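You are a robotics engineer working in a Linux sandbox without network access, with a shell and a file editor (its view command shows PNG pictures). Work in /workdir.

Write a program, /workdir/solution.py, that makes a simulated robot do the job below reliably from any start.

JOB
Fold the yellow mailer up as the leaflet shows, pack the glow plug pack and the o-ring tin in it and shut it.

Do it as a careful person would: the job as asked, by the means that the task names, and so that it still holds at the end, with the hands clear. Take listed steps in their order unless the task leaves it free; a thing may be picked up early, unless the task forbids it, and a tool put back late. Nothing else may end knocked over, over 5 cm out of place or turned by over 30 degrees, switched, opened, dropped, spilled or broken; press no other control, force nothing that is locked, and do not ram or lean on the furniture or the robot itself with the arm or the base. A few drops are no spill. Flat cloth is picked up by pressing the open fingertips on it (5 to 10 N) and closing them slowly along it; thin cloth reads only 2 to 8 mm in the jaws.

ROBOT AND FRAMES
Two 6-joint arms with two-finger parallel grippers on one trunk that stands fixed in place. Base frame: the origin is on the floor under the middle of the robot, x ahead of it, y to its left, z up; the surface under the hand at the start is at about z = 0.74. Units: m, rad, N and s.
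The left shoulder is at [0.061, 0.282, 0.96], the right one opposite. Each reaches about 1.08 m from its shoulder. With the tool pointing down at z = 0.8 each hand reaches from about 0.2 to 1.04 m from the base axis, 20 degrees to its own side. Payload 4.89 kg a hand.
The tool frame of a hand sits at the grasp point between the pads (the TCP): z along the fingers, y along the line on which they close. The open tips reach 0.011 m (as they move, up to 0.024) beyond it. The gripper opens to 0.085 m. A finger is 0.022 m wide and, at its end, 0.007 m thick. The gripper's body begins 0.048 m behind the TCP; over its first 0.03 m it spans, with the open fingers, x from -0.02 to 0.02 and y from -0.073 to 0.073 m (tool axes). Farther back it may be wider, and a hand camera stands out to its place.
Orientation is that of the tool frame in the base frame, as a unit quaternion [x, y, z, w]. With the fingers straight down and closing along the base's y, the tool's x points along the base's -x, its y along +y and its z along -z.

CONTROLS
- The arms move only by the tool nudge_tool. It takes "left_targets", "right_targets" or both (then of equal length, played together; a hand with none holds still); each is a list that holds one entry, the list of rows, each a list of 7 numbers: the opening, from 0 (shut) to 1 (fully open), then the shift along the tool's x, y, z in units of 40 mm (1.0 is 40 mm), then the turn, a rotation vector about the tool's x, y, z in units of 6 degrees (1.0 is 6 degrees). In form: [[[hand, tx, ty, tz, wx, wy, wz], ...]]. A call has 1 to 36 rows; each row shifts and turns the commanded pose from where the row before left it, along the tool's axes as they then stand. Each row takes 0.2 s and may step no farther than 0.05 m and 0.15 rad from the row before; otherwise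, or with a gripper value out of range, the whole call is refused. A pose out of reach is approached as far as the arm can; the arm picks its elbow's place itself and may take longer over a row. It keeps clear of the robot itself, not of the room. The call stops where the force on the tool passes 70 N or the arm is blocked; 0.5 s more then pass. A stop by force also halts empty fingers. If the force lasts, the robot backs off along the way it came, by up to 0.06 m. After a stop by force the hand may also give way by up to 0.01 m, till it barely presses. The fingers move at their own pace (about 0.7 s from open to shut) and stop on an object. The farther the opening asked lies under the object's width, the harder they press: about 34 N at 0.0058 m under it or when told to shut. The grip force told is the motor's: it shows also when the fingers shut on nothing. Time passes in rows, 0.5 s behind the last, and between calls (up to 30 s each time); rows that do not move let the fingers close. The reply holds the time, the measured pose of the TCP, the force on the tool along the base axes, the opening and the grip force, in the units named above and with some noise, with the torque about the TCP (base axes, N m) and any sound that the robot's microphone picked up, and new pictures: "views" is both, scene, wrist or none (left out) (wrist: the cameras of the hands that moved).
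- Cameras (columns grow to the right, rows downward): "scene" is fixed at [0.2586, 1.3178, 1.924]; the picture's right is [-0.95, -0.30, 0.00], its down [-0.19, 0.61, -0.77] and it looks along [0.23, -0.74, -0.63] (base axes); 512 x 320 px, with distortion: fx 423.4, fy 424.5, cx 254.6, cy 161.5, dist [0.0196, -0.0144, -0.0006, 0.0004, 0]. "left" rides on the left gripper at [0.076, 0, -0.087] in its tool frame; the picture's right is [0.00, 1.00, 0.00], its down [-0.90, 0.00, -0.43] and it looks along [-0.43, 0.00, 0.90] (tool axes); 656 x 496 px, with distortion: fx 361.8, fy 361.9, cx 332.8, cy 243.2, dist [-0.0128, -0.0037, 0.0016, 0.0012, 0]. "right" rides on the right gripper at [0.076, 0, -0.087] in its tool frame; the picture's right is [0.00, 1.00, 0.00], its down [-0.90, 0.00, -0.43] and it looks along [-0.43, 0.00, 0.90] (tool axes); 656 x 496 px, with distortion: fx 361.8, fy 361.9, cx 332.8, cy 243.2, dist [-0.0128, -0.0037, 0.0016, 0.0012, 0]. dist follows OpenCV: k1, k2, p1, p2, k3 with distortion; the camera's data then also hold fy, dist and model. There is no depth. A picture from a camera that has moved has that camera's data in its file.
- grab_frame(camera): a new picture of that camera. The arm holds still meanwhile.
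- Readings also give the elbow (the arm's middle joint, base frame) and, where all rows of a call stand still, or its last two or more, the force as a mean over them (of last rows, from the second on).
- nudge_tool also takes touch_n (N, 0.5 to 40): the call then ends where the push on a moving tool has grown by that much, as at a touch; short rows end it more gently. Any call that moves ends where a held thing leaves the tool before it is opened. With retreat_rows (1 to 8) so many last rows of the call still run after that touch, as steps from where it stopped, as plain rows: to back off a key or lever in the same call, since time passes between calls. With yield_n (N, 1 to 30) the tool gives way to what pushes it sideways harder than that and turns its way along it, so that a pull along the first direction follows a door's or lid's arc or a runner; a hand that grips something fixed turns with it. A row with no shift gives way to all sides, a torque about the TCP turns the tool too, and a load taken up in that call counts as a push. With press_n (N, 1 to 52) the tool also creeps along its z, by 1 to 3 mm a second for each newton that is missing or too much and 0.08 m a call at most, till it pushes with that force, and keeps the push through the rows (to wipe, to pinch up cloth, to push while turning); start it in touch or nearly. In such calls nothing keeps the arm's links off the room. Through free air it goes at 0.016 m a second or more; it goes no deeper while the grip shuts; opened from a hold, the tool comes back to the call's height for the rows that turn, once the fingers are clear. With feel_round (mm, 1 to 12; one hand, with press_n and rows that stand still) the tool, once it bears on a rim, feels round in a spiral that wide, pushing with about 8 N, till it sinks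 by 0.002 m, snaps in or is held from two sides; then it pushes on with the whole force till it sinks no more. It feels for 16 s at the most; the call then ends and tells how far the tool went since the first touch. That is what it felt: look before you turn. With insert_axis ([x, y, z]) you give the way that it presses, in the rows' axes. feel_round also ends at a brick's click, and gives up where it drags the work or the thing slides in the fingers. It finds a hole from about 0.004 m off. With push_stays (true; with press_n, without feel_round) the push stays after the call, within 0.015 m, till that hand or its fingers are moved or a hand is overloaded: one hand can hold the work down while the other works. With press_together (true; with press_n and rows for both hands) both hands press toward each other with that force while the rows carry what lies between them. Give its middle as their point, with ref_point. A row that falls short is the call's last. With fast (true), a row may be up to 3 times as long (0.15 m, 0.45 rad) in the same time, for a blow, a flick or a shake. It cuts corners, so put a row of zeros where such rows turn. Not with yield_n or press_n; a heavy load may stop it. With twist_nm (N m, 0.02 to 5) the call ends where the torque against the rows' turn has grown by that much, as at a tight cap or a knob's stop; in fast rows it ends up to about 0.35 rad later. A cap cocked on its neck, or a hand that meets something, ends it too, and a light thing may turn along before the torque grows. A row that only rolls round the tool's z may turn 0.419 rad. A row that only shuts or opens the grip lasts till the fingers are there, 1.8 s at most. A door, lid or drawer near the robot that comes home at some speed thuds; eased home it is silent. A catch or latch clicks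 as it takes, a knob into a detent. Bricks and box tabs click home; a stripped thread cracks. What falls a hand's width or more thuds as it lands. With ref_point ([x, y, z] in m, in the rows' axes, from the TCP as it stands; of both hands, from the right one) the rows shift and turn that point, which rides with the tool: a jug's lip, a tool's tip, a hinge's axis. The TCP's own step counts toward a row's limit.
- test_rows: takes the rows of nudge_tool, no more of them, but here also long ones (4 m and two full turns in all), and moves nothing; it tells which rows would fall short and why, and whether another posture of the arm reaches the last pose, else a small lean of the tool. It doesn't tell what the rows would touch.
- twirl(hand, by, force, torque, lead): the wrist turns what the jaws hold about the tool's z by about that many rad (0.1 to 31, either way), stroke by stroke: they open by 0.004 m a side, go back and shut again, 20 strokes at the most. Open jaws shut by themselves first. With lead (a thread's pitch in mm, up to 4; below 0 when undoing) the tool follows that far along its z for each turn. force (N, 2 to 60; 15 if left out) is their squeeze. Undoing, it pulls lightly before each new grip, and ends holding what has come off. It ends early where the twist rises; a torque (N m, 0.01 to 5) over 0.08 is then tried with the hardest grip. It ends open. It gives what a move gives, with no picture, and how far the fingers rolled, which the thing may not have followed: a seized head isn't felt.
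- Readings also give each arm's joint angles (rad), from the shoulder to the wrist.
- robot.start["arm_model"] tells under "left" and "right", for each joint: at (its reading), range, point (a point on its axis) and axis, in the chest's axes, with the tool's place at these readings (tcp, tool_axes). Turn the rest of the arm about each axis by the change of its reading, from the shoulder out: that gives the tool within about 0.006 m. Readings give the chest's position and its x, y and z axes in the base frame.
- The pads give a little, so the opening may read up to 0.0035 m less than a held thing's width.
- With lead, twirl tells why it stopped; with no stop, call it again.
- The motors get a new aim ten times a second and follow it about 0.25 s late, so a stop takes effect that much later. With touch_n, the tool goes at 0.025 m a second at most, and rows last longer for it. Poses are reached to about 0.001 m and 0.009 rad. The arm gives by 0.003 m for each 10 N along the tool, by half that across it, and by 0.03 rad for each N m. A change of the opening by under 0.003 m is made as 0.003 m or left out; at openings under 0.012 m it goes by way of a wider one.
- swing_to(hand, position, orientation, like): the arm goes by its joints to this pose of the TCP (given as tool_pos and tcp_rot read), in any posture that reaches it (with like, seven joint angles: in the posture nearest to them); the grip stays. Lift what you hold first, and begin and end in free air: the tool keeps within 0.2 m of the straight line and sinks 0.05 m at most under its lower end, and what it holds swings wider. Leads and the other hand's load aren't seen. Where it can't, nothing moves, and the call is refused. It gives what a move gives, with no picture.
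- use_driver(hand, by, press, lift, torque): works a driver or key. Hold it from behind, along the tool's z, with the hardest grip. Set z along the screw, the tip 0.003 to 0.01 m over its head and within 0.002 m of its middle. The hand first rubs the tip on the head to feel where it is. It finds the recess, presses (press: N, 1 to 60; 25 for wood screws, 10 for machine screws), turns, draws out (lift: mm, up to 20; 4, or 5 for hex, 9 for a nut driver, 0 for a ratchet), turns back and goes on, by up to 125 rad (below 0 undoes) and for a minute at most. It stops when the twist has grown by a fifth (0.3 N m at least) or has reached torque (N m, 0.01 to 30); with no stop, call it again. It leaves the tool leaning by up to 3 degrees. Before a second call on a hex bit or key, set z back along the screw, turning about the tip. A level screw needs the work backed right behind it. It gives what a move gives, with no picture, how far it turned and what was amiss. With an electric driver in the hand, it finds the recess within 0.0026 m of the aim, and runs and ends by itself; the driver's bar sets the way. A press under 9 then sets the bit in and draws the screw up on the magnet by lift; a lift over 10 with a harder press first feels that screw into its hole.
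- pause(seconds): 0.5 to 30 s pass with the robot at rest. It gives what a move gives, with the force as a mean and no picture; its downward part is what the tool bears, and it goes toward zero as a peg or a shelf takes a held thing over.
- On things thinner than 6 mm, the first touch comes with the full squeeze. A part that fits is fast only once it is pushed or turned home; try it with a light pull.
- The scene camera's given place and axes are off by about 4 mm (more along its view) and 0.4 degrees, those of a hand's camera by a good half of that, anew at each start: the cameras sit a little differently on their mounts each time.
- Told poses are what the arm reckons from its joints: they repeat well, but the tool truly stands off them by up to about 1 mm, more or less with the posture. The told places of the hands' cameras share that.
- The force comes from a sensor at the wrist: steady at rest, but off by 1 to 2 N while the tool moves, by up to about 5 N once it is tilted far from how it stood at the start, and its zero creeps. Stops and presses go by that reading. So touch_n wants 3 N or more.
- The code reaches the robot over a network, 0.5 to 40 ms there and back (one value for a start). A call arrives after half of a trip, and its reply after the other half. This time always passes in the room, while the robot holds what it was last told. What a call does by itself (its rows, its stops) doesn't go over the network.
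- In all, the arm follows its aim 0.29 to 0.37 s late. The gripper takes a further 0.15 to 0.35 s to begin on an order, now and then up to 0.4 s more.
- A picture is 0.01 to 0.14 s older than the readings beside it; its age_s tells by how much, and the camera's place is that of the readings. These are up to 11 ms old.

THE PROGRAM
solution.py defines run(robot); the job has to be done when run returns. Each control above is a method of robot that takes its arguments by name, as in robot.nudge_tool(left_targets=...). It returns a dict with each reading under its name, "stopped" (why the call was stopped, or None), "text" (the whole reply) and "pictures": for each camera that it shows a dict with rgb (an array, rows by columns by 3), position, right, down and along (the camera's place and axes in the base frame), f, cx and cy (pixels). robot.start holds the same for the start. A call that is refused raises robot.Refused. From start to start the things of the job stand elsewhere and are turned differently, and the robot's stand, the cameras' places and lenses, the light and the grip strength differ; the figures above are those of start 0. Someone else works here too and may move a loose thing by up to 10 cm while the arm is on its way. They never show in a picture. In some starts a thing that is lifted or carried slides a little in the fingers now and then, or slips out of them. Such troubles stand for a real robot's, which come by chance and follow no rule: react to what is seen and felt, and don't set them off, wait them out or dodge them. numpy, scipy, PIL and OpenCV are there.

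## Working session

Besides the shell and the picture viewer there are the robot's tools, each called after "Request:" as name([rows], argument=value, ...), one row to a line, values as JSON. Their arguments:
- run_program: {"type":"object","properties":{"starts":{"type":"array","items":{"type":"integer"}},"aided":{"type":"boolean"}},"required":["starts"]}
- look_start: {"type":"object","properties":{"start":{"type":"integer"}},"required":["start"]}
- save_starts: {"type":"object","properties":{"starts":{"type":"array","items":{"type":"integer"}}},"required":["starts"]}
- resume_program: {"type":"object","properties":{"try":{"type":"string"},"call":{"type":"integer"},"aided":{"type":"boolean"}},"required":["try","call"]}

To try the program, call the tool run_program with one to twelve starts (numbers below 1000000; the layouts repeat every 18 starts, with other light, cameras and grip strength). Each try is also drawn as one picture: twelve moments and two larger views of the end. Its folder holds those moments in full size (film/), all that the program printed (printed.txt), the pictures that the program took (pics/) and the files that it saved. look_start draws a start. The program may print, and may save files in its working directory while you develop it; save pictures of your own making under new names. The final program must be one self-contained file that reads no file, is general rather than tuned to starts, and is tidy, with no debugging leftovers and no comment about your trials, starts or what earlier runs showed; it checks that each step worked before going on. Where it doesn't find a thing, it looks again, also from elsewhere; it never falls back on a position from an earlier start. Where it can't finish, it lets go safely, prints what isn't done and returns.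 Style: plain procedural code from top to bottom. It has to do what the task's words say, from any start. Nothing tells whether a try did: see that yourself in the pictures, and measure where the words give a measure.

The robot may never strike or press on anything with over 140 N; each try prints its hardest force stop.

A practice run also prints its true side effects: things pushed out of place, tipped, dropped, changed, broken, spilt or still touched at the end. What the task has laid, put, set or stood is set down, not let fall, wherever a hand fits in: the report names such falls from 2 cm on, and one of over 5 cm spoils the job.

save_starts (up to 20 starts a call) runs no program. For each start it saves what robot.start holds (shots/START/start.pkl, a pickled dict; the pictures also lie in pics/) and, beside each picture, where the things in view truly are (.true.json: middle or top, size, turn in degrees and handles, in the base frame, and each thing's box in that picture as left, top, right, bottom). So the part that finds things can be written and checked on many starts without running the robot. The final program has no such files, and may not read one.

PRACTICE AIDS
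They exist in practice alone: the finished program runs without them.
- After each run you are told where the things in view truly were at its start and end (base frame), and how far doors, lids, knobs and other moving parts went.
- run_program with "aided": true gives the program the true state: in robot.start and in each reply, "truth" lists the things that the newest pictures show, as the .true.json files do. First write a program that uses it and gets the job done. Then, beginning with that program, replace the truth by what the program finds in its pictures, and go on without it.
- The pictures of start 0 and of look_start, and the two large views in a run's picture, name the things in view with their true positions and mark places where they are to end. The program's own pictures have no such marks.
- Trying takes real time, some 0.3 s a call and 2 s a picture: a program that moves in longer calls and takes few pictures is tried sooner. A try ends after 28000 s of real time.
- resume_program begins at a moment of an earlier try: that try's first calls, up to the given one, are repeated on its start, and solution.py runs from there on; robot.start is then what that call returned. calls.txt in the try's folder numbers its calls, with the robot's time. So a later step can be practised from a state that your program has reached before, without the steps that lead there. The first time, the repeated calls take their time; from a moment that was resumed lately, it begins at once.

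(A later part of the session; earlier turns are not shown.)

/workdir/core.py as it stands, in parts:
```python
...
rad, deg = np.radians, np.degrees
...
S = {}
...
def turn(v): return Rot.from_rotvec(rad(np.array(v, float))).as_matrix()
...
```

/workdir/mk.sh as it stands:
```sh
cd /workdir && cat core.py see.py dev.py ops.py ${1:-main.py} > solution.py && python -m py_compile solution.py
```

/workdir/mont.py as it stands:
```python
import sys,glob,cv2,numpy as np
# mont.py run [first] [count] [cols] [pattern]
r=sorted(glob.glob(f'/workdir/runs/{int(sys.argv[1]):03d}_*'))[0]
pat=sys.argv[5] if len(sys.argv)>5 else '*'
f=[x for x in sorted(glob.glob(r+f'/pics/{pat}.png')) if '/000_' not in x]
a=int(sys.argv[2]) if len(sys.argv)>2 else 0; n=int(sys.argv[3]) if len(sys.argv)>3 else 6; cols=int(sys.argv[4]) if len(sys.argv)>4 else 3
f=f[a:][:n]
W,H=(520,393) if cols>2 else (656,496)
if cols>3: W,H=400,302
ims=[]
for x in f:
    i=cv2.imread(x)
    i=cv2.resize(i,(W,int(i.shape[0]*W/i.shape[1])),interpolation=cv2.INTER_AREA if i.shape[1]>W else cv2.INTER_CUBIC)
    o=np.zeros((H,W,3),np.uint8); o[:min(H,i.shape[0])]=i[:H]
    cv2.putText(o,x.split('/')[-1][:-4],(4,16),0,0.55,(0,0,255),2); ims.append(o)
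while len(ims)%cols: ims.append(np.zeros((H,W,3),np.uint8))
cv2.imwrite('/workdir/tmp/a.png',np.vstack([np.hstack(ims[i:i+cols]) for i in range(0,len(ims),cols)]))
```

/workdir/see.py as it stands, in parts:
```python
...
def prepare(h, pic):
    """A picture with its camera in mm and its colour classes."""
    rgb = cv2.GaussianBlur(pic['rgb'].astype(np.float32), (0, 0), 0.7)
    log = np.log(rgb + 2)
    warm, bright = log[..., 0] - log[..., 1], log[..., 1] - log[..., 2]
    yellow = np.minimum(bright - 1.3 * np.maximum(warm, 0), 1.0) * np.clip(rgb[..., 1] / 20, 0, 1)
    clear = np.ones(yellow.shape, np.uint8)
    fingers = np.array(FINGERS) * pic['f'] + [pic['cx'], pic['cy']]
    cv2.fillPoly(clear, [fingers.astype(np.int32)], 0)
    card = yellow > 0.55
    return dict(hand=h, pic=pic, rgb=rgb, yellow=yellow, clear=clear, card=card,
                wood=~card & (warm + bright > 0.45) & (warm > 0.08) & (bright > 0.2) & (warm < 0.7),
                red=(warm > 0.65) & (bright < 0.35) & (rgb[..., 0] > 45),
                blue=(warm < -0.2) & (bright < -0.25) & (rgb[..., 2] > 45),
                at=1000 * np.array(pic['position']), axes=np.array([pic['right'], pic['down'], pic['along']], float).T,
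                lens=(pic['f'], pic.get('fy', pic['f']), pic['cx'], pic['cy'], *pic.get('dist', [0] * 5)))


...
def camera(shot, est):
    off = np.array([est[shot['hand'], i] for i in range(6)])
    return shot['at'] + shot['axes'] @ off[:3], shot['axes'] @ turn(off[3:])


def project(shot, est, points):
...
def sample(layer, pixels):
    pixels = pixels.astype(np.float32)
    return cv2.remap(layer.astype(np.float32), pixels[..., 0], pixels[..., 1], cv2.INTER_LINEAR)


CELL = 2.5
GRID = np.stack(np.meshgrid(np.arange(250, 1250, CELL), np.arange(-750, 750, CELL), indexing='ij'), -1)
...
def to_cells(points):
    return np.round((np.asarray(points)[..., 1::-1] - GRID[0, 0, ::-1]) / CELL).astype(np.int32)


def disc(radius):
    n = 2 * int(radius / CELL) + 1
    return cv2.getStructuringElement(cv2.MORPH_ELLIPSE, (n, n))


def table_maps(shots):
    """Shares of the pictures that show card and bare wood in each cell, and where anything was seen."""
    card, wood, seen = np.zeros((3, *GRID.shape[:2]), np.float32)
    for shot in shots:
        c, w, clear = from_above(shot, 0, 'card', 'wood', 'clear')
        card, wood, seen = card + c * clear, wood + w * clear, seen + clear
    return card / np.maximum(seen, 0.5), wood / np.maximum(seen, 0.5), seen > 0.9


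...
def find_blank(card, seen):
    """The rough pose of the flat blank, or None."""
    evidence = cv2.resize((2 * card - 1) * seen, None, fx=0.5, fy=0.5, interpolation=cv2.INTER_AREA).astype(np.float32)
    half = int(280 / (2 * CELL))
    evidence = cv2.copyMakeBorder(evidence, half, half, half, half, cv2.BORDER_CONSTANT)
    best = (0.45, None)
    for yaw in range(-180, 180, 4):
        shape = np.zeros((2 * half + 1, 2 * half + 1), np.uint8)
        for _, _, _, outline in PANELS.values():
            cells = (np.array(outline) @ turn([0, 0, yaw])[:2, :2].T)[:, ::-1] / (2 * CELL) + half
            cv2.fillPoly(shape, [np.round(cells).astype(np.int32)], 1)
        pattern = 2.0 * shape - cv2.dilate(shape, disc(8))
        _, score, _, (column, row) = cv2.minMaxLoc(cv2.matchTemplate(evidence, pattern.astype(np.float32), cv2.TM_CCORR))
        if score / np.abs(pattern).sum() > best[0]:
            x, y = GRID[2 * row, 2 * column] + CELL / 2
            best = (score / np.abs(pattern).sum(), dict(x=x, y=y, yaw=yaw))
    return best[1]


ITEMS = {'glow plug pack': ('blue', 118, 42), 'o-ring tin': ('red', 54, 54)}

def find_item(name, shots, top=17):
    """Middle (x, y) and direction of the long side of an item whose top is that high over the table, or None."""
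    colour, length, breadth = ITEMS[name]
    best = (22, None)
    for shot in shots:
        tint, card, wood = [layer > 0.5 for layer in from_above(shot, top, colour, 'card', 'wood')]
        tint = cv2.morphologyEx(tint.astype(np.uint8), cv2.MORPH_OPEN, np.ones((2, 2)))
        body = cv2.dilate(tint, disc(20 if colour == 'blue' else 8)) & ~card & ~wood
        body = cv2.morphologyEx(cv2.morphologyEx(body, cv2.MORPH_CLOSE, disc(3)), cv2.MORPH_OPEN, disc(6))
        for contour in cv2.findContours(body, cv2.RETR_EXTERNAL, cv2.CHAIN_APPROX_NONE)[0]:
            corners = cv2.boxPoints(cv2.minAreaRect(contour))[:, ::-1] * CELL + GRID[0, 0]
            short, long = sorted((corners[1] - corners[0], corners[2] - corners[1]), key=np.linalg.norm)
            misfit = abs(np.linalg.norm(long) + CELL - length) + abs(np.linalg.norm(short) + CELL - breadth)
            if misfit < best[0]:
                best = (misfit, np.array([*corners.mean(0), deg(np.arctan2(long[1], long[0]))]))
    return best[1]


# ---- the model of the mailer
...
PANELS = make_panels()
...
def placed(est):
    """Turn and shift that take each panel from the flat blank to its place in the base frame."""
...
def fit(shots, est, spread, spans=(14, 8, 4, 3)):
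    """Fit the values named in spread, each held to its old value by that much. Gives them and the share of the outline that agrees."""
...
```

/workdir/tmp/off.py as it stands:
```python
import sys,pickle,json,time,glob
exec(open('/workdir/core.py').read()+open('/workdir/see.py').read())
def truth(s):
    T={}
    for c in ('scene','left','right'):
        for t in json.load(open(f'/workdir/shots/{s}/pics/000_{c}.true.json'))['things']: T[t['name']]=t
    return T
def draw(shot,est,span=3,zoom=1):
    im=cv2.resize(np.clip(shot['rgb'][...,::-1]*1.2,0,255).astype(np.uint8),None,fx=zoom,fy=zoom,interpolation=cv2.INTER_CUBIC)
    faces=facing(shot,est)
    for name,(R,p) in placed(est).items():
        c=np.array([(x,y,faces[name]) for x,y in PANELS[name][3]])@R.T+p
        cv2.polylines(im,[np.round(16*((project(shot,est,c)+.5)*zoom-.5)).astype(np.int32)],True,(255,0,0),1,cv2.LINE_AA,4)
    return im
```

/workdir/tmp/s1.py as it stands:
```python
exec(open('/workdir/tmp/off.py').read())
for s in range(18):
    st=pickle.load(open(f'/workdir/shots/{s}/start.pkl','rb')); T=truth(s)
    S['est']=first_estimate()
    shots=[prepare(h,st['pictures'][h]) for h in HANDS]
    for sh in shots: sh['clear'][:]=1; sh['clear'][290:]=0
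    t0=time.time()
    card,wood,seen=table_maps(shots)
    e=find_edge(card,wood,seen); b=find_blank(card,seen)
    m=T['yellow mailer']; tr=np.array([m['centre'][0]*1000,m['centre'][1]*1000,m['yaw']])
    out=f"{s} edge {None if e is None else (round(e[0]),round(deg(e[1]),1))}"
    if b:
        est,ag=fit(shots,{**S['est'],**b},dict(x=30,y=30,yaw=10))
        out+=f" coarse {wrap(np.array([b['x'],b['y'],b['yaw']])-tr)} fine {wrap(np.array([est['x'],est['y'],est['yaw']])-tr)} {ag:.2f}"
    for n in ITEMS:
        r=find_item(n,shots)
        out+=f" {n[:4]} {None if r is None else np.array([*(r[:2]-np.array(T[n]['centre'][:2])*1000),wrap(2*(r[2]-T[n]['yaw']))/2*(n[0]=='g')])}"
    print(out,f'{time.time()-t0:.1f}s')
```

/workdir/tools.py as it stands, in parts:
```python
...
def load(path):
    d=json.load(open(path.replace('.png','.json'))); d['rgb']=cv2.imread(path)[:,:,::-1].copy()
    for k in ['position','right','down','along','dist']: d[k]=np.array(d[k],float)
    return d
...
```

```bash
cd /workdir && ls runs/028_start13 | head -20; python mont.py 28 0 6 3; wc -l core.py see.py ops.py dev.py
```

```text
calls.txt
film
film.png
k01_edge_of_the_table.pkl
k02_glow_plug_pack.pkl
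k03_glow_plug_pack.pkl
k04_glow_plug_pack.pkl
k05_glow_plug_pack.pkl
k06_glow_plug_pack.pkl
k07_glow_plug_pack.pkl
k08_glow_plug_pack.pkl
k09_glow_plug_pack.pkl
k10_glow_plug_pack.pkl
k11_glow_plug_pack.pkl
k12_glow_plug_pack.pkl
k13_glow_plug_pack.pkl
k14_glow_plug_pack.pkl
k15_glow_plug_pack.pkl
k16_glow_plug_pack.pkl
k17_glow_plug_pack.pkl
  181 core.py
  262 see.py
  422 ops.py
   75 dev.py
  940 total
```

View /workdir/tmp/a.png

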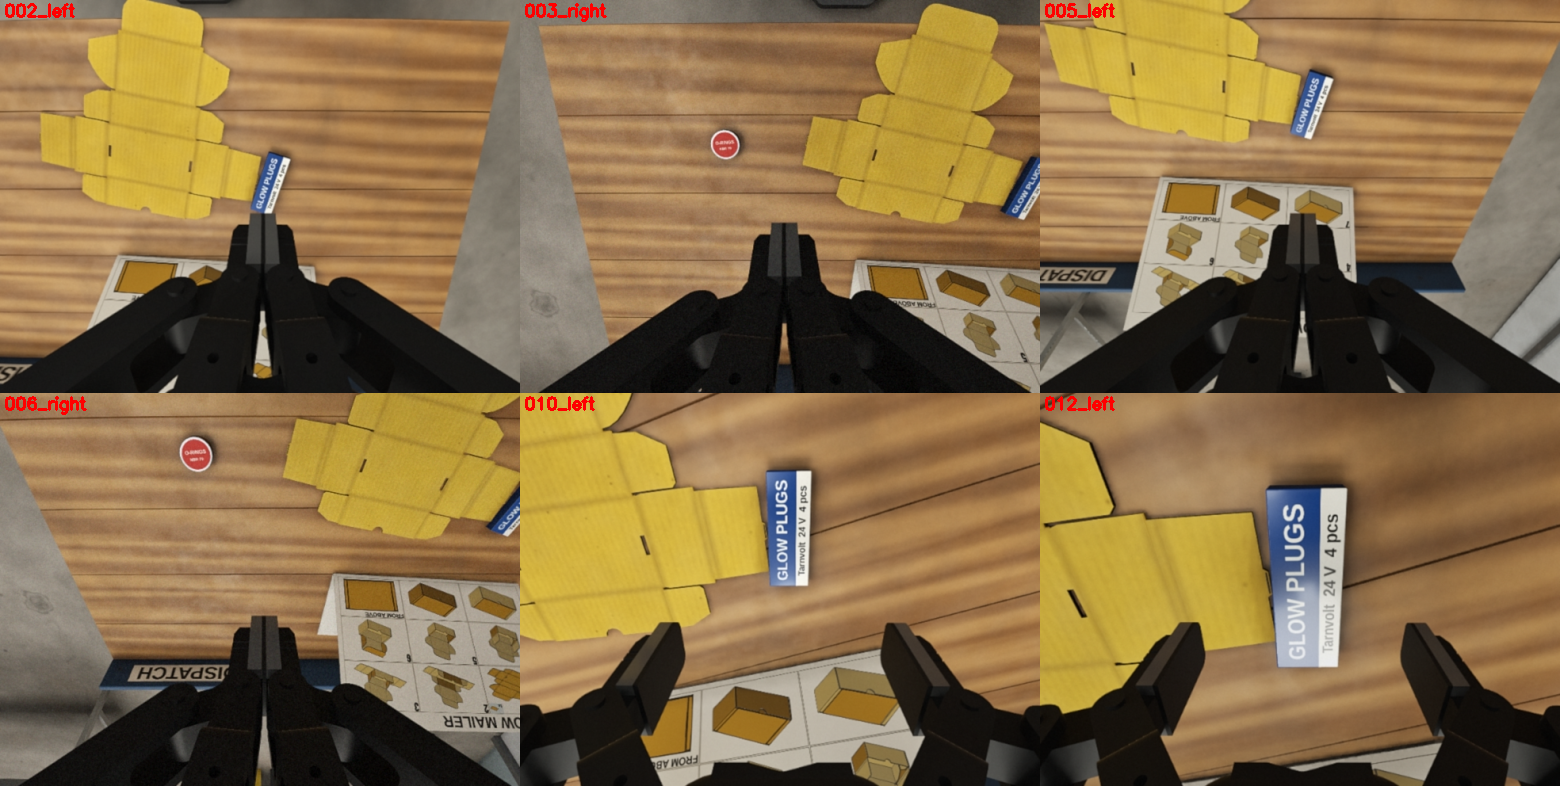

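```bash
cd /workdir && python - <<'EOF'
v=open('see.py').read()
a=v.index("        tint = cv2.morphologyEx(tint"); b=v.index("    return best[1]\n\n\n# ---- the model")
v=v[:a]+'''        tint = cv2.morphologyEx(tint.astype(np.uint8), cv2.MORPH_OPEN, np.ones((2, 2)))
        away = CELL * cv2.distanceTransform(1 - tint, cv2.DIST_L2, 5)
        for margin in (7, 20, 0.6 * length):
            body = ((away < margin) & ~card & ~wood).astype(np.uint8)
            body = cv2.morphologyEx(cv2.morphologyEx(body, cv2.MORPH_CLOSE, disc(3)), cv2.MORPH_OPEN, disc(8))
            for contour in cv2.findContours(body, cv2.RETR_EXTERNAL, cv2.CHAIN_APPROX_NONE)[0]:
                corners = cv2.boxPoints(cv2.minAreaRect(contour))[:, ::-1] * CELL + GRID[0, 0]
                short, long = sorted((corners[1] - corners[0], corners[2] - corners[1]), key=np.linalg.norm)
                misfit = abs(np.linalg.norm(long) + 1 - length) + abs(np.linalg.norm(short) + 1 - breadth)
                if misfit < best[0] and away[tuple(to_cells(corners.mean(0))[::-1])] < 20:
                    best = (misfit, np.array([*corners.mean(0), deg(np.arctan2(long[1], long[0]))]))
'''+v[b:]
v=v.replace("red=(warm > 0.65) & (bright < 0.35) & (rgb[..., 0] > 45),","red=(warm > 0.45) & (bright < 0.4 * warm) & (rgb[..., 0] > 45),")
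v=v.replace("blue=(warm < -0.2) & (bright < -0.25) & (rgb[..., 2] > 45),","blue=(warm + bright < -0.4) & (rgb[..., 2] > 45),")
v=v.replace("(bright > 0.2) & (warm < 0.7),","(bright > 0.2) & (bright > 0.5 * warm),")
open('see.py','w').write(v)
EOF
cat >> tmp/off.py <<'EOF'
def loadk(p):
    d=pickle.load(open(p,'rb'))
    d['shots']=[prepare(s['hand'],{**s['pic'],'rgb':cv2.imdecode(s['pic']['rgb'],1)}) for s in d['shots']]
    return d
EOF
cat > tmp/s2.py <<'EOF'
exec(open('/workdir/tmp/off.py').read())
for p in sorted(glob.glob('/workdir/runs/028*/k0[1-4]*.pkl')):
    d=loadk(p); S['est']=d['est']
    print(p[-25:],[find_item(n,d['shots']) for n in ITEMS])
EOF
python tmp/s2.py; python tmp/s1.py | sed 's/.*glow/glow/'; sh mk.sh
```

```text
k01_edge_of_the_table.pkl [array([729.6, 236.4, 162.5]), array([ 653.8, -338.7,   45. ])]
13/k02_glow_plug_pack.pkl [array([730.7, 239.8, 161.6]), None]
13/k03_glow_plug_pack.pkl [array([732. , 243.6, 162.2]), None]
13/k04_glow_plug_pack.pkl [array([728.9, 236.6, 161.6]), array([ 656. , -336.7,  153.4])]
glow [-2.7  0.4 -0.4] o-ri [ 0.5 -0.8 -0. ] 0.3s
glow [-1.8  1.8 -0.2] o-ri None 0.3s
glow [-3.2 -4.7 -0. ] o-ri [ 0.8  0.5 -0. ] 0.2s
glow [1.4 1.6 0.5] o-ri [-2.  -0.8  0. ] 0.3s
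glow [ 4.2 -4.8  1.3] o-ri [-0.5  0.8  0. ] 0.3s
glow [-7.4  3.2 -0.3] o-ri [ 4.7  1.  -0. ] 0.2s
glow [-0.1 -7.9 -0.1] o-ri [ 1.6 -4.6  0. ] 0.3s
glow [ 0.8 -1.9 -0.6] o-ri [ 0.8 -1.   0. ] 0.3s
glow None o-ri [ 0.6 -1.9 -0. ] 0.2s
glow [-2.3 -4.5 -0.6] o-ri [ 0.4 -2.4  0. ] 0.3s
glow [-242.8 -928.8   31. ] o-ri [ 9.5  1.5 -0. ] 0.2s
glow [ 0.5  1.  -0.4] o-ri [ 0.8 -2.5  0. ] 0.3s
glow [ 1.3 -4.7 -0.7] o-ri [ 0.5 -3.5  0. ] 0.3s
glow [-10.3  -3.9   0.9] o-ri [ 1.8 -1.8  0. ] 0.3s
glow [-8.   0.8  0.1] o-ri [ 5.5  3.5 -0. ] 0.3s
glow [-6.2  3.   0.3] o-ri [-0.7  1.8  0. ] 0.3s
glow [ 522.8 -376.2   -7. ] o-ri None 0.3s
glow [-0.  -1.2  0.4] o-ri [ 3.   2.8 -0. ] 0.3s<string>:306: RuntimeWarning: overflow encountered in multiply
<string>:306: RuntimeWarning: overflow encountered in multiply
```

Request:
run_program(starts=[13], aided=true)

```text
start 13: the program ran to its end; ended at 611 s after 307 calls; force stops 0; side effects: none; picture: runs/029_start13/film.png
truly, at the start (base frame, m): yellow mailer middle [0.689, 0.016, 0.741], turned 78.0 degrees; glow plug pack middle [0.737, 0.244, 0.748], turned 162.0 degrees; yellow mailer inside top [0.685, 0.017, 0.743], turned 78.0 degrees; o-ring tin middle [0.652, -0.337, 0.748], turned 94.0 degrees; yellow mailer right lid wing middle [0.55, 0.14, 0.741], turned to 0.0 degrees (shut 90.0, open 0.0); yellow mailer left inner wall middle [0.653, -0.158, 0.741], turned to -0.0 degrees (shut 90.0, open 0.0); yellow mailer right back ear middle [0.631, 0.132, 0.741], turned to 0.0 degrees (shut 90.0, open 0.0); yellow mailer right inner wall middle [0.724, 0.19, 0.741], turned to -0.0 degrees (shut 90.0, open 0.0); yellow mailer left wall top middle [0.66, -0.127, 0.741], turned to -0.0 degrees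 (shut 90.0, open 0.0); yellow mailer right wall top middle [0.718, 0.159, 0.741], turned to -0.0 degrees (shut 90.0, open 0.0); yellow mailer right outer wall middle [0.711, 0.127, 0.741], turned to -0.0 degrees (shut 90.0, open 0.0); yellow mailer left outer wall middle [0.666, -0.095, 0.741], turned to -0.0 degrees (shut 90.0, open 0.0); yellow mailer lid middle [0.532, 0.048, 0.741], turned to -0.0 degrees (shut 90.0, open 0.0); yellow mailer left front ear middle [0.746, -0.1, 0.741], turned to -0.0 degrees (shut 90.0, open 0.0); yellow mailer back wall middle [0.609, 0.032, 0.741], turned to -0.0 degrees (shut 90.0, open 0.0); yellow mailer tuck flap middle [0.457, 0.063, 0.741], turned to -0.0 degrees (shut 90.0, open 0.0)
truly, at the end (base frame, m): glow plug pack middle [0.542, 0.008, 0.751], turned 97.0 degrees; yellow mailer left wall top middle [0.541, 0.086, 0.801], turned to 86.8 degrees (shut 90.0, open 0.0); yellow mailer right wall top middle [0.558, -0.073, 0.801], turned to 87.8 degrees (shut 90.0, open 0.0); yellow mailer left lid wing middle [0.54, 0.079, 0.783], turned to 88.8 degrees (shut 90.0, open 0.0); yellow mailer left outer wall middle [0.54, 0.09, 0.771], turned to 89.5 degrees (shut 90.0, open 0.0); yellow mailer right lid wing middle [0.555, -0.055, 0.786], turned to 118.6 degrees (shut 90.0, open 0.0); yellow mailer left inner wall middle [0.541, 0.083, 0.772], turned to 92.5 degrees (shut 90.0, open 0.0); yellow mailer right outer wall middle [0.558, -0.076, 0.771], turned to 89.5 degrees (shut 90.0, open 0.0); yellow mailer right inner wall middle [0.558, -0.069, 0.772], turned to 91.4 degrees (shut 90.0, open 0.0); yellow mailer lid middle [0.55, 0.007, 0.805], turned to 83.9 degrees (shut 90.0, open 0.0); yellow mailer tuck flap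 middle [0.501, 0.001, 0.783], turned to 95.2 degrees (shut 90.0, open 0.0); yellow mailer front wall middle [0.498, 0.001, 0.771], turned to 89.3 degrees (shut 90.0, open 0.0); yellow mailer back wall middle [0.6, 0.012, 0.771], turned to 91.2 degrees (shut 90.0, open 0.0)
truly, parts that move: yellow mailer right lid wing turns from 90 (shut) to 0 (open) degrees: 0 at the start, 0 to 150.1 on the way, 118.6 at the end; yellow mailer left inner wall turns from 90 (shut) to 0 (open) degrees: -0 at the start, -0 to 108.7 on the way, 92.5 at the end; yellow mailer right back ear turns from 90 (shut) to 0 (open) degrees: 0 at the start, -1.6 to 139.7 on the way, 89.4 at the end; yellow mailer right inner wall turns from 90 (shut) to 0 (open) degrees: -0 at the start, -0 to 108.7 on the way, 91.4 at the end; yellow mailer left wall top turns from 90 (shut) to 0 (open) degrees: -0 at the start, -0 to 90.9 on the way, 86.8 at the end; yellow mailer right wall top turns from 90 (shut) to 0 (open) degrees: -0 at the start, -0 to 98.9 on the way, 87.8 at the end; yellow mailer right outer wall turns from 90 (shut) to 0 (open) degrees: -0 at the start, -0 to 90.4 on the way, 89.5 at the end; yellow mailer left outer wall turns from 90 (shut) to 0 (open) degrees: -0 at the start, -0 to 90.3 on the way, 89.5 at the end
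wt=88 |d[-1.1 -0.9] -1 t0
[267] wing r:[ 41  20 128] F[-0.   0.8 -1.6] bw=90 fw=89 llw=88 lwt=87 rbe=89 rfe=89 riw=92 rlw=150 row=90 rwt=88 |d[-0.1 -1. ] 0 t0
[269]   rest bw=90 lbe=89 liw=92 llw=88 low=90 lwt=87 rbe=89 riw=92 rlw=88 rwt=88 |d[0. 0.] 0 t0
[275] right wing lfe=89 liw=92 llw=88 low=90 lwt=87 rfe=89 riw=92 rlw=88 row=90 rwt=88 |d[0. 0.] 0 t0
[278] gripped 2.7 l:[  0  52 172] F[ 0.6 -0.1  0.2] bw=90 lbe=89 liw=92 llw=88 low=90 lwt=87 rbe=89 riw=92 rlw=88 rwt=88 |d[0. 0.] 0 t0
[280] held r:[ 71 -10  67] F[-2.2 -3.2 19.8] bw=90 fw=89 llw=88 lwt=87 rbe=89 rfe=89 riw=92 rlw=88 row=90 rwt=88 |d[0. 0.] 0 t0
[282] bent l:[  0  38 161] F[-2.8 -1.5  0.4] r:[71 -9 67] F[-2.2  1.5 18.6] bw=90 fw=90 llw=88 lwt=87 lid=2 rbe=89 rfe=89 riw=92 rlw=88 row=90 rwt=88 tf=84 |d[0.2 2. ] 0 t0
[286] rest bw=90 fw=90 llw=88 lwt=87 rbe=89 rfe=89 riw=92 rlw=88 row=90 rwt=88 tf=47 |d[0.2 2. ] 0 t0
[290] flap lfe=89 liw=92 llw=88 low=90 lwt=87 rfe=89 riw=92 rlw=88 row=90 rwt=88 tf=47 |d[0. 0.] 0 t0
[294] flap l:[ -1  34 141] F[ 0.5 -0.6  4. ] r:[ 72 -10  67] F[-1.7 -2.1 16.7] bw=90 fw=90 llw=88 lwt=87 lid=5 rbe=89 rfe=89 riw=92 rlw=88 row=90 rwt=88 tf=88 |d[0. 0.] 0 t0
   stopped: stopped in row 6 (left hand): the held thing left the tool; the commanded pose is now the 
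[296] flap l:[  0  36 137] F[ 0.7 -0.3  2.5] r:[ 72 -10  67] F[-1.3 -2.4 16.9] bw=90 fw=90 llw=88 lwt=87 rbe=89 rfe=89 riw=92 rlw=88 row=90 rwt=88 tf=112 |d[0. 0.] 0 t0
[297] lid l:[  0  -4 115] F[-1.1  0.9  4.5] r:[ 72 -10  66] F[ 0.5 -2.4 18.8] bw=91 fw=90 llw=88 lwt=87 lid=29 rbe=90 rfe=90 riw=92 rlw=94 row=90 rwt=88 tf=117 |d[-1.2 -2.9] 1 t0
[298] lid l:[  0 -24  80] F[-0.6  0.5  3.4] r:[ 73 -10  66] F[ 0.3 -2.7 19.2] fw=90 lfe=89 llw=88 lwt=87 lid=60 rbe=90 rfe=89 riw=92 rlw=97 row=90 rwt=88 tf=118 bw~=91 |d[-1.2 -2.9] 1 t0
[299] lid l:[  0 -38  75] F[-1.5  2.5  3.7] r:[ 73 -10  66] F[ 0.4 -2.3 19.1] fw=89 lfe=89 llw=88 lwt=87 lid=68 rbe=90 rfe=90 riw=92 rlw=103 row=90 rwt=88 tf=104 bw~=91 |d[-1.2 -2.9] 1 t0
[300] lid l:[  0 -41  65] F[-2.2  2.2 19.3] r:[ 73 -10  66] F[ 0.7 -2.2 18.7] fw=89 lfe=89 llw=89 lwt=87 lid=79 rbe=89 rfe=89 riw=92 rlw=113 row=89 rwt=88 tf=99 bw~=89 |d[-1.2 -2.9] 1 t0
[302] lid l:[  0 -42  59] F[-0.8  1.8 11.6] r:[ 73 -10  66] F[ 0.9 -1.7 19.1] fw=89 lfe=89 llw=89 lwt=87 lid=84 rbe=90 rfe=90 riw=91 rlw=118 row=90 rwt=88 tf=95 bw~=89 |d[-1.2 -2.9] 1 t0
[307] shut lbe=90 lfe=89 liw=92 llw=89 low=90 lwt=87 rbe=89 rfe=89 riw=91 rlw=119 row=90 rwt=88 bw~=89 lid~=86 |d[0. 0.] -0 t0
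```

```bash
cd /workdir && head -72 runs/029_start13/printed.txt | sed -E 's/ (lfe|rfe|lbe|rbe|low|row)=(89|90)//g' | cut -c1-150; ls runs/029_start13 | grep pkl | tr '\n' ' '
```

```text
solution.py:306: RuntimeWarning: overflow encountered in multiply
  away = CELL * cv2.distanceTransform(1 - tint, cv2.DIST_L2, 5)
edge 449 -89.8 {'glow plug pack': array([729.2, 236.5, 161.6]), 'o-ring tin': array([ 653.8, -338.8,    0. ])}
[6] found 689 14 79 err [ 0.  -1.6  0.5  0. ]
  park glow plug pack [729.2 236.5 161.6] [730.  382.5]
[11] glow plug pack err [-5.  -0.5]  grip 41.7 11.2
  park o-ring tin [ 653.8 -338.8    0. ] [ 652.5 -357.5]
[23] o-ring tin err [ 1.8 -0.5]  grip 53.1 18.0
[41] dragged 583 -13 23 err [-6.3 -2.2  0.1  0. ]
[49] dragged 576 -6 -18 err [-5.6 -2.  -0.4  0. ]
[57] dragged 571 -5 -67 err [-6.3 -1.9 -0.4  0. ]
[65] dragged 583 -2 -85 err [ 0.9 -1.7  0.1  0. ]
[73] dragged 511 -1 -90 err [-6.2 -1.8  0.1  0. ]
[82] calibrated 0.93 517 0 -90 err [-0.3 -1.   0.2 -1. ]
[84] rocked l:[-29 -94  -9] F[-0.2  0.4  2.7] fw=-3 |d[-0.1 -8. ] -0 t26
[97] crease 142.0 7.6 r:[ 5 21 36] F[-1.4  5.6  4.7] bw=135 lbe=-2 lid=-5 rbe=-2 |d[-2. -3.] 2 t0
[99] back r:[220 130 120] F[-0.5  0.2 -0.1] bw=78 |d[-2. -3.] 2 t0
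[104] back bw~=78 lid~=-2 |d[0. 0.] -0 t0
[116] crease 147.0 7.3 r:[ 18 -22  33] F[ 1.4 -3.3  5.8] bw=77 fw=140 lfe=-11 rfe=-11 |d[0.1 4. ] 2 t0
[120] front bw=77 fw=83 |d[0.1 3. ] 2 t0
[123] front bw~=76 |d[0. 0.] 0 t0
[127] gripped 2.7 l:[-41 -51  22] F[ 1.3 -0.7  2.7] bw=76 fw=90 |d[0.1 1. ] 0 t0
[130] ear r:[52 19 21] F[-0.1  0.  -0.4] bw=73 fw=90 rbe=138 |d[-0.9  1.1] 0 t0
[132]   rest bw=72 fw=90 rbe=80 |d[-0.9  1.1] 0 t0
[135] ear r:[ 52 -19  20] F[-0.3  2.1 -1.3] bw=72 fw=90 rbe=80 rfe=147 |d[-1.   0.1] 0 t0
[137]   rest bw=72 fw=90 rbe=80 rfe=86 |d[-0.9  1.1] 0 t0
[143] ears rbe=80 rfe=86 lid~=2 bw~=71 |d[0. 0.] -0 t0
[147] gripped 2.7 r:[ 41 -51  21] F[-1.2  0.1  4.9] bw=71 fw=90 rbe=80 rfe=86 |d[ 1.  -0.1] -0 t0
[150] ear l:[-52  20  21] F[-1.2 -0.4 -1.6] bw=73 fw=90 lbe=138 rbe=80 rfe=86 |d[1.1 0.9] -0 t0
[152]   rest bw=73 fw=90 lbe=80 rbe=80 rfe=86 |d[1.1 0.9] -0 t0
[155] ear l:[-52 -18  21] F[-0.8  0.1 -1.7] bw=73 fw=90 lbe=80 lfe=145 rbe=80 rfe=86 |d[1.1 0.9] -0 t0
[157]   rest bw=73 fw=90 lbe=80 lfe=84 rbe=80 rfe=86 |d[1.1 0.9] -0 t0
[163] ears lbe=80 lfe=84 rbe=80 rfe=86 bw~=72 |d[0. 0.] -0 t0
[168] gripped 2.7 r:[79 29 17] F[ 0.9 -2.5 10.5] bw=89 fw=83 lbe=80 lfe=84 rfe=86 |d[-0.8  2.1] -1 t0
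[172] under l:[-194    0   11] F[-0.7 -0.2 -1.5] bw=89 fw=83 liw=6 low=12 lwt=6 rfe=86 |d[-1.8  3.1] -1 t0
[174] over l:[-74   3  77] F[-1.   0.3  1.5] bw=89 liw=12 lwt=61 rbe=94 rfe=86 |d[ 2.8 -3.2] 4 t0
[175] in l:[-71   4  18] F[1.2 0.4 0. ] bw=89 liw=68 lwt=91 rbe=93 rfe=86 |d[ 1.8 -2.1] 3 t0
[176] pinch 9.9 l:[-81   4  19] F[-0.9  1.5  2.3] bw=89 liw=109 lwt=71 rbe=92 rfe=86 |d[-0.1 -1. ] 2 t0
    heard click
[182] pressed l:[-79   3  64] F[-0.4 -1.6 13.2] bw=89 liw=92 lwt=88 rbe=92 rfe=86 |d[-1.1 -0.9] 2 t0
[189] left wall liw=92 lwt=88 rfe=86 bw~=90 |d[0. 0.] -0 t0
[193] gripped 9.6 l:[-80   4  22] F[-1.5 -2.6  8.6] bw=89 fw=88 liw=93 lwt=88 rbe=80 rfe=86 |d[0. 0.] -0 t0
[197] under r:[195   1  11] F[-0.   0.8 -1.4] bw=89 fw=88 liw=92 lwt=88 riw=5 row=10 rwt=6 |d[ 0.9 -1.1] -0 t1
[199] over r:[75  4 77] F[-0.1  0.9  2. ] liw=92 lwt=88 riw=12 rwt=62 bw~=88 |d[-0.1 -1. ] -0 t0
[200] in r:[71  4 19] F[-0.5  0.8  2.2] fw=89 liw=92 lwt=88 riw=60 rwt=99 bw~=88 |d[-0.1 -1. ] -0 t0
[201] pinch 9.3 r:[81  4 19] F[-0.7 -0.7  4.9] liw=92 lwt=88 riw=109 rwt=72 bw~=88 |d[ 0.9 -1.1] -0 t0
    heard click
[207] pressed r:[79  3 64] F[-0.4 -1.5 12.8] liw=92 lwt=88 riw=92 rwt=88 bw~=88 lid~=2 |d[ 0.9 -1.1] -0 t0
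[215] right wall liw=92 lwt=87 riw=92 rwt=88 lid~=-2 bw~=90 |d[0. 0.] 0 t0
[220] glow plug pack err [ 0.7 -0.3]  grip 41.7 12.4
[224] over l:[  0 -10  35] F[-0.6 -0.1 -0.9] bw=89 fw=89 liw=92 lwt=87 riw=92 rwt=88 |d[0. 0.] 0 t0
[225] down True l:[  0 -10  18] F[-0.4  0.  -1.1] bw=89 fw=89 liw=92 lwt=87 riw=92 rwt=88 |d[0. 0.] 0 t0
  lies [ -0.9 -11.   11. ] 180.2421250648026 0
[230] pack liw=92 lwt=87 riw=92 rwt=88 |d[0. 0.] 0 t0
[235] o-ring tin err [0.2 0.5]  grip 53.1 17.1
[239] over r:[ 0 -7 52] F[-0.9  0.3 -0.2] bw=89 fw=89 liw=92 lwt=87 riw=92 rwt=88 |d[0. 0.] 0 t0
[240] down True r:[ 0 -7 27] F[-0.6  0.8 -0.4] bw=89 fw=89 liw=92 lwt=87 riw=92 rwt=88 |d[0. 0.] 0 t0
  lies [ 0.3 -9.1 28. ] 187.2421250648026 0
[245] tin liw=92 lwt=87 riw=92 rwt=88 bw~=89 |d[0. 0.] 0 t0
[248] gripped 2.7 r:[  1  52 172] F[-1.1  0.8 -0.1] bw=89 liw=92 lwt=87 riw=92 rwt=88 |d[0. 0.] 0 t0
[250] wing l:[-108   39  127] F[-1.4  1.5 -1.4] bw=90 liw=92 llw=35 lwt=87 rwt=88 |d[ 1.  -0.1] 1 t0
[252] wing l:[-42  20 126] F[-1.3 -1.7 -1.3] bw=90 fw=89 liw=92 llw=149 lwt=87 rwt=88 |d[-0.1 -1. ] 0 t0
[254]   rest bw=90 liw=92 llw=88 lwt=87 riw=92 rwt=88 |d[0. 0.] 0 t0
[260] left wing liw=92 llw=88 lwt=87 riw=92 rwt=88 |d[0. 0.] 0 t0
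[263] gripped 2.7 l:[  0  52 171] F[-1.  -0.2 -1. ] bw=90 liw=92 llw=88 lwt=87 riw=92 rwt=88 |d[0. 0.] 0 t0
[265] wing r:[108  38 127] F[-0.1  3.5 -1.6] bw=90 llw=88 lwt=87 riw=92 rlw=36 rwt=88 |d[-1.1 -0.9] -1 t0
[267] wing r:[ 41  20 128] F[-0.   0.8 -1.6] bw=90 fw=89 llw=88 lwt=87 riw=92 rlw=150 rwt=88 |d[-0.1 -1. ] 0 t0
[269]   rest bw=90 liw=92 llw=88 lwt=87 riw=92 rlw=88 rwt=88 |d[0. 0.] 0 t0
[275] right wing liw=92 llw=88 lwt=87 riw=92 rlw=88 rwt=88 |d[0. 0.] 0 t0
[278] gripped 2.7 l:[  0  52 172] F[ 0.6 -0.1  0.2] bw=90 liw=92 llw=88 lwt=87 riw=92 rlw=88 rwt=88 |d[0. 0.] 0 t0
[280] held r:[ 71 -10  67] F[-2.2 -3.2 19.8] bw=90 fw=89 llw=88 lwt=87 riw=92 rlw=88 rwt=88 |d[0. 0.] 0 t0
[282] bent l:[  0  38 161] F[-2.8 -1.5  0.4] r:[71 -9 67] F[-2.2  1.5 18.6] bw=90 fw=90 llw=88 lwt=87 lid=2 riw=92 rlw=88 rwt=88 tf=84 |d[0.2 2. ] 0 t
k01_edge_of_the_table.pkl k02_glow_plug_pack.pkl k03_glow_plug_pack.pkl k04_o-ring_tin.pkl k05_o-ring_tin.pkl k06_mailer.pkl k07_mailer.pkl k08_mailer.pkl k09_mailer.pkl k10_mailer.pkl k11_mailer.pkl k12_calibrate.pkl k13_back.pkl k14_front.pkl k15_ears.pkl k16_ears.pkl k17_left_wall.pkl k18_right_wall.pkl k19_glow_plug_pack.pkl k20_glow_plug_pack.pkl k21_pack.pkl k22_o-ring_tin.pkl k23_o-ring_tin.pkl k24_tin.pkl k25_left_wing.pkl k26_right_wing.pkl k27_flap.pkl k28_shut.pkl 
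```

```bash
cd /workdir && cat >> tmp/off.py <<'EOF'
NAMES={'front wall':'front','back wall':'back','lid':'lid','tuck flap':'flap'}
for sd,n in((-1,'left'),(1,'right')):
    NAMES.update({f'{n} front ear':('front ear',sd),f'{n} back ear':('back ear',sd),f'{n} lid wing':('wing',sd),f'{n} outer wall':('wall',sd),f'{n} wall top':('top',sd),f'{n} inner wall':('inner',sd)})
def true_est(d):
    e=dict(d['est']); A=d['truth']
    for n,k in NAMES.items():
        if n in A: e[k]=A[n]['now']
    m=A['yellow mailer']; e.update(x=m['centre'][0]*1000,y=m['centre'][1]*1000,yaw=m['yaw'])
    return e
EOF
cat > tmp/s3.py <<'EOF'
exec(open('/workdir/tmp/off.py').read())
ims=[]
for k in ('k14','k16','k17','k24','k27','k28'):
    d=loadk(glob.glob(f'/workdir/runs/029*/{k}*.pkl')[0])
    ims+=[np.clip(s['rgb'][:360,60:600,::-1]*1.15,0,255).astype(np.uint8) for s in d['shots']]
cv2.imwrite('/workdir/tmp/a.png',np.vstack([np.hstack(ims[i:i+3]) for i in range(0,12,3)]))
EOF
python tmp/s3.py
```

```text
(no output)
```

View /workdir/tmp/a.png

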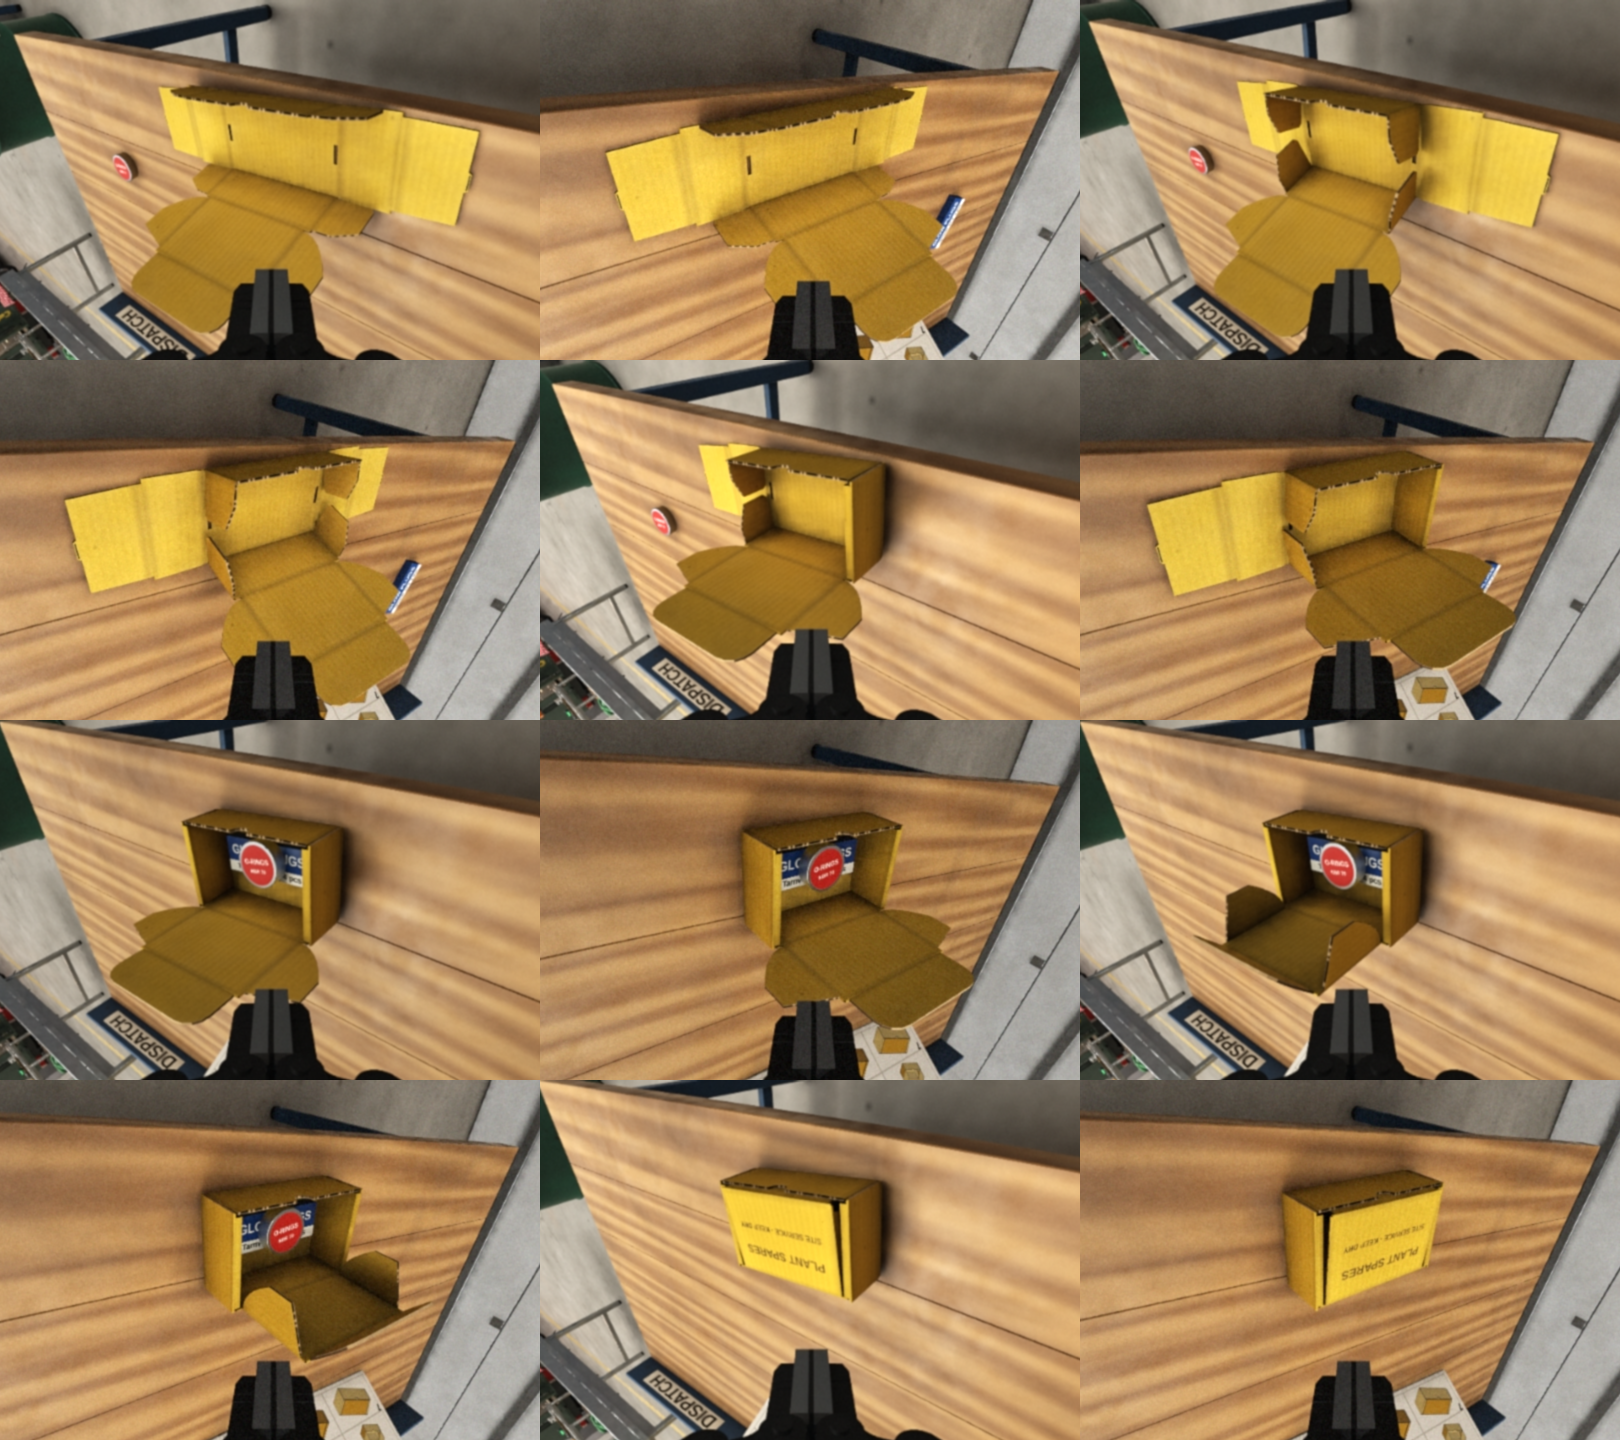

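```bash
cd /workdir && cat >> see.py <<'EOF'


def mismatch(shot, est):
    """How badly the model explains a picture: yellow where it has none or the reverse, and uneven shade within a panel."""
    card, clear, shade = shot['card'][::2, ::2], shot['clear'][::2, ::2], shot['shade']
    at, axes = camera(shot, est)
    fx, fy, cx, cy = shot['lens'][:4]
    labels, nearness = np.zeros(card.shape, np.uint8), np.zeros(card.shape)
    for label, (name, (R, p)) in enumerate(placed(est).items(), 1):
        mask = np.zeros_like(labels)
        corners = project(shot, est, np.array(PANELS[name][3]) @ R[:, :2].T + p)
        cv2.fillPoly(mask, [np.round(8 * corners).astype(np.int32)], 1, shift=4)
        v, u = np.nonzero(mask)
        nx, ny, nz = R[:, 2] @ axes / ((p - at) @ R[:, 2] + 1e-6)
        near = nx * (2 * u - cx) / fx + ny * (2 * v - cy) / fy + nz
        front = near > nearness[v, u]
        labels[v[front], u[front]], nearness[v[front], u[front]] = label, near[front]
    inside = (labels > 0) & card & (clear > 0)
    owner, shade = labels[inside], shade[inside]
    means = np.bincount(owner, shade, 1) / np.maximum(np.bincount(owner, minlength=1), 1)
    return np.sum(((labels > 0) != card) & (clear > 0)) + 0.8 * np.minimum(((shade - means[owner]) / 0.45) ** 2, 1).sum()


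def scan(shots, est, name, values):
    """The estimate with the one value changed to what explains the pictures best."""
    step = values[1] - values[0]
    for _ in range(2):
        best = min(values, key=lambda value: sum(mismatch(shot, {**est, name: value}) for shot in shots))
        values = best + step * np.array([-0.5, -0.25, 0, 0.25, 0.5])
    return {**est, name: best}
EOF
python - <<'EOF'
v=open('/workdir/see.py').read()
v=v.replace("card=card,\n","card=card, shade=log[::2, ::2, 1],\n",1)
v=v.replace("away = CELL * cv2.distanceTransform(1 - tint, cv2.DIST_L2, 5)","away = distance_to(tint)")
v=v.replace("def table_maps(","def distance_to(mask):\n    return CELL * np.minimum(cv2.distanceTransform((mask == 0).astype(np.uint8), cv2.DIST_L2, 5), 1000)\n\n\ndef table_maps(")
open('/workdir/see.py','w').write(v)
EOF
cat > tmp/s4.py <<'EOF'
exec(open('/workdir/tmp/off.py').read())
EXP={'back':[('back',78)],'front':[('front',82)],'ears':[(('front ear',1),85),(('back ear',1),81),(('front ear',-1),85),(('back ear',-1),81)],
 'left wall':[(('wall',-1),90)],'right wall':[(('wall',1),90)],'pack':[],'tin':[],'left wing':[(('wing',-1),88)],'right wing':[(('wing',1),88)],'flap':[('flap',50)],'shut':[('lid',90)]}
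for p in sorted(glob.glob(f'/workdir/runs/{sys.argv[1]}*/k*.pkl')):
    d=loadk(p)
    if d['tag'] not in EXP: continue
    tr=true_est(d); t0=time.time()
    e={**tr,'x':tr['x']+5,'y':tr['y']-5,'yaw':tr['yaw']+3}
    spread=dict(x=20,y=20,yaw=8,back=6,front=6,lid=3,flap=3)
    e,ag=fit(d['shots'],e,spread)
    out=f"{d['tag']:10s} {ag:.2f} "+str(np.array([e[k]-tr[k] for k in spread]))
    for k,_ in EXP[d['tag']]:
        e2=scan(d['shots'],e,k,np.arange(-10,131,7.0))
        out+=f" {k}:{e2[k]:.0f}/{tr[k]:.0f}"
    print(out,f'{time.time()-t0:.1f}s')
EOF
python tmp/s4.py 029
```

```text
back       0.92 [-0.5 -0.2  0.1 -0.1 -0.  -0.7  1.7] back:78/78 0.3s
front      0.90 [ 0.3 -0.3 -0.2  0.6  3.  -0.9  2.5] front:83/83 0.3s
ears       0.89 [ 0.3 -0.4 -0.1  0.9  2.7 -1.9  0.1] ('front ear', 1):81/86 ('back ear', 1):86/80 ('front ear', -1):-5/-1 ('back ear', -1):6/-1 1.3s
ears       0.81 [-0.3 -0.2  0.3  0.3  0.8 -1.2  0.3] ('front ear', 1):83/86 ('back ear', 1):86/80 ('front ear', -1):86/84 ('back ear', -1):83/80 1.2s
left wall  0.86 [ 0.3 -0.1 -0.2 -0.7  4.8  1.   2.5] ('wall', -1):92/90 0.3s
right wall 0.75 [ 0.8 -0.2 -0.3 -0.4 -1.8  0.6  1. ] ('wall', 1):90/90 0.3s
pack       0.78 [ 1.5  0.2 -0.3 -0.3 -1.4  1.1  1.2] 0.0s
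tin        0.81 [ 1.6 -0.3 -0.2 -0.2 -1.5  1.   1.3] 0.0s
left wing  0.73 [ 1.  -0.2  0.   0.5 -1.5  0.2 -0.1] ('wing', -1):95/88 0.4s
right wing 0.76 [ 1.2 -0.2 -0.6  1.7 -1.5 -1.3 -0.1] ('wing', 1):88/88 0.3s
flap       0.80 [ 1.1 -0.6 -0.6  1.7 -1.6 -1.1 -1. ] flap:51/47 0.3s
shut       0.84 [ 1.5 -0.5  0.1  1.7 -0.9 -2.6  0. ] lid:84/84 0.3s
```

```bash
cd /workdir && cat > tmp/s5.py <<'EOF'
exec(open('/workdir/tmp/off.py').read())
d=loadk(glob.glob('/workdir/runs/029*/k13*.pkl')[0]); cal=d['est']
print({k:round(v,2) for k,v in cal.items() if v})
d=loadk(glob.glob('/workdir/runs/029*/k12*.pkl')[0])
# orthophoto of the flat blank from two calibration views
Z=3.2
X,Y=np.meshgrid(np.arange(-5,220,1/Z),np.arange(270,-120,-1/Z))
ims=[]
for sh,sd in ((d['shots'][1],1),):
    P=np.dstack([sd*X,Y,np.full(X.shape,2.8)])@turn([0,0,cal['yaw']]).T+[cal['x'],cal['y'],cal['z']]
    im=np.clip(sample(sh['pic']['rgb'][...,::-1].copy(),project(sh,cal,P)),0,255).astype(np.uint8)
    for n,p in PANELS.items():
        o=np.array(p[3]); cv2.polylines(im,[np.round(16*np.c_[(o[:,0]+5)*Z,(270-o[:,1])*Z]).astype(np.int32)],True,(255,0,0),1,cv2.LINE_AA,4)
    ims.append(im)
d=loadk(glob.glob('/workdir/runs/029*/k25*.pkl')[0]); tr=true_est(d)
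a=[draw(s,tr,zoom=3)[200:200+624,550:1450] if i else draw(s,tr,zoom=3)[230:230+624,500:1400] for i,s in enumerate(d['shots'])]
cv2.imwrite('/workdir/tmp/a.png',np.hstack([ims[0][:1248],np.vstack(a)]))
EOF
python tmp/s5.py
```

```text
{('left', 0): np.float64(0.55), ('left', 1): np.float64(2.75), ('left', 2): np.float64(-2.25), ('left', 3): np.float64(-0.3), ('left', 4): np.float64(0.22), ('left', 5): np.float64(-0.05), ('right', 0): np.float64(-0.11), ('right', 1): np.float64(-1.04), ('right', 2): np.float64(0.67), ('right', 3): np.float64(0.07), ('right', 4): np.float64(0.02), ('right', 5): np.float64(0.05), 'x': np.float64(516.67), 'y': np.float64(0.02), 'yaw': np.float64(-89.8), 'blur': np.float64(0.76), 'z': np.float64(739.0)}
```

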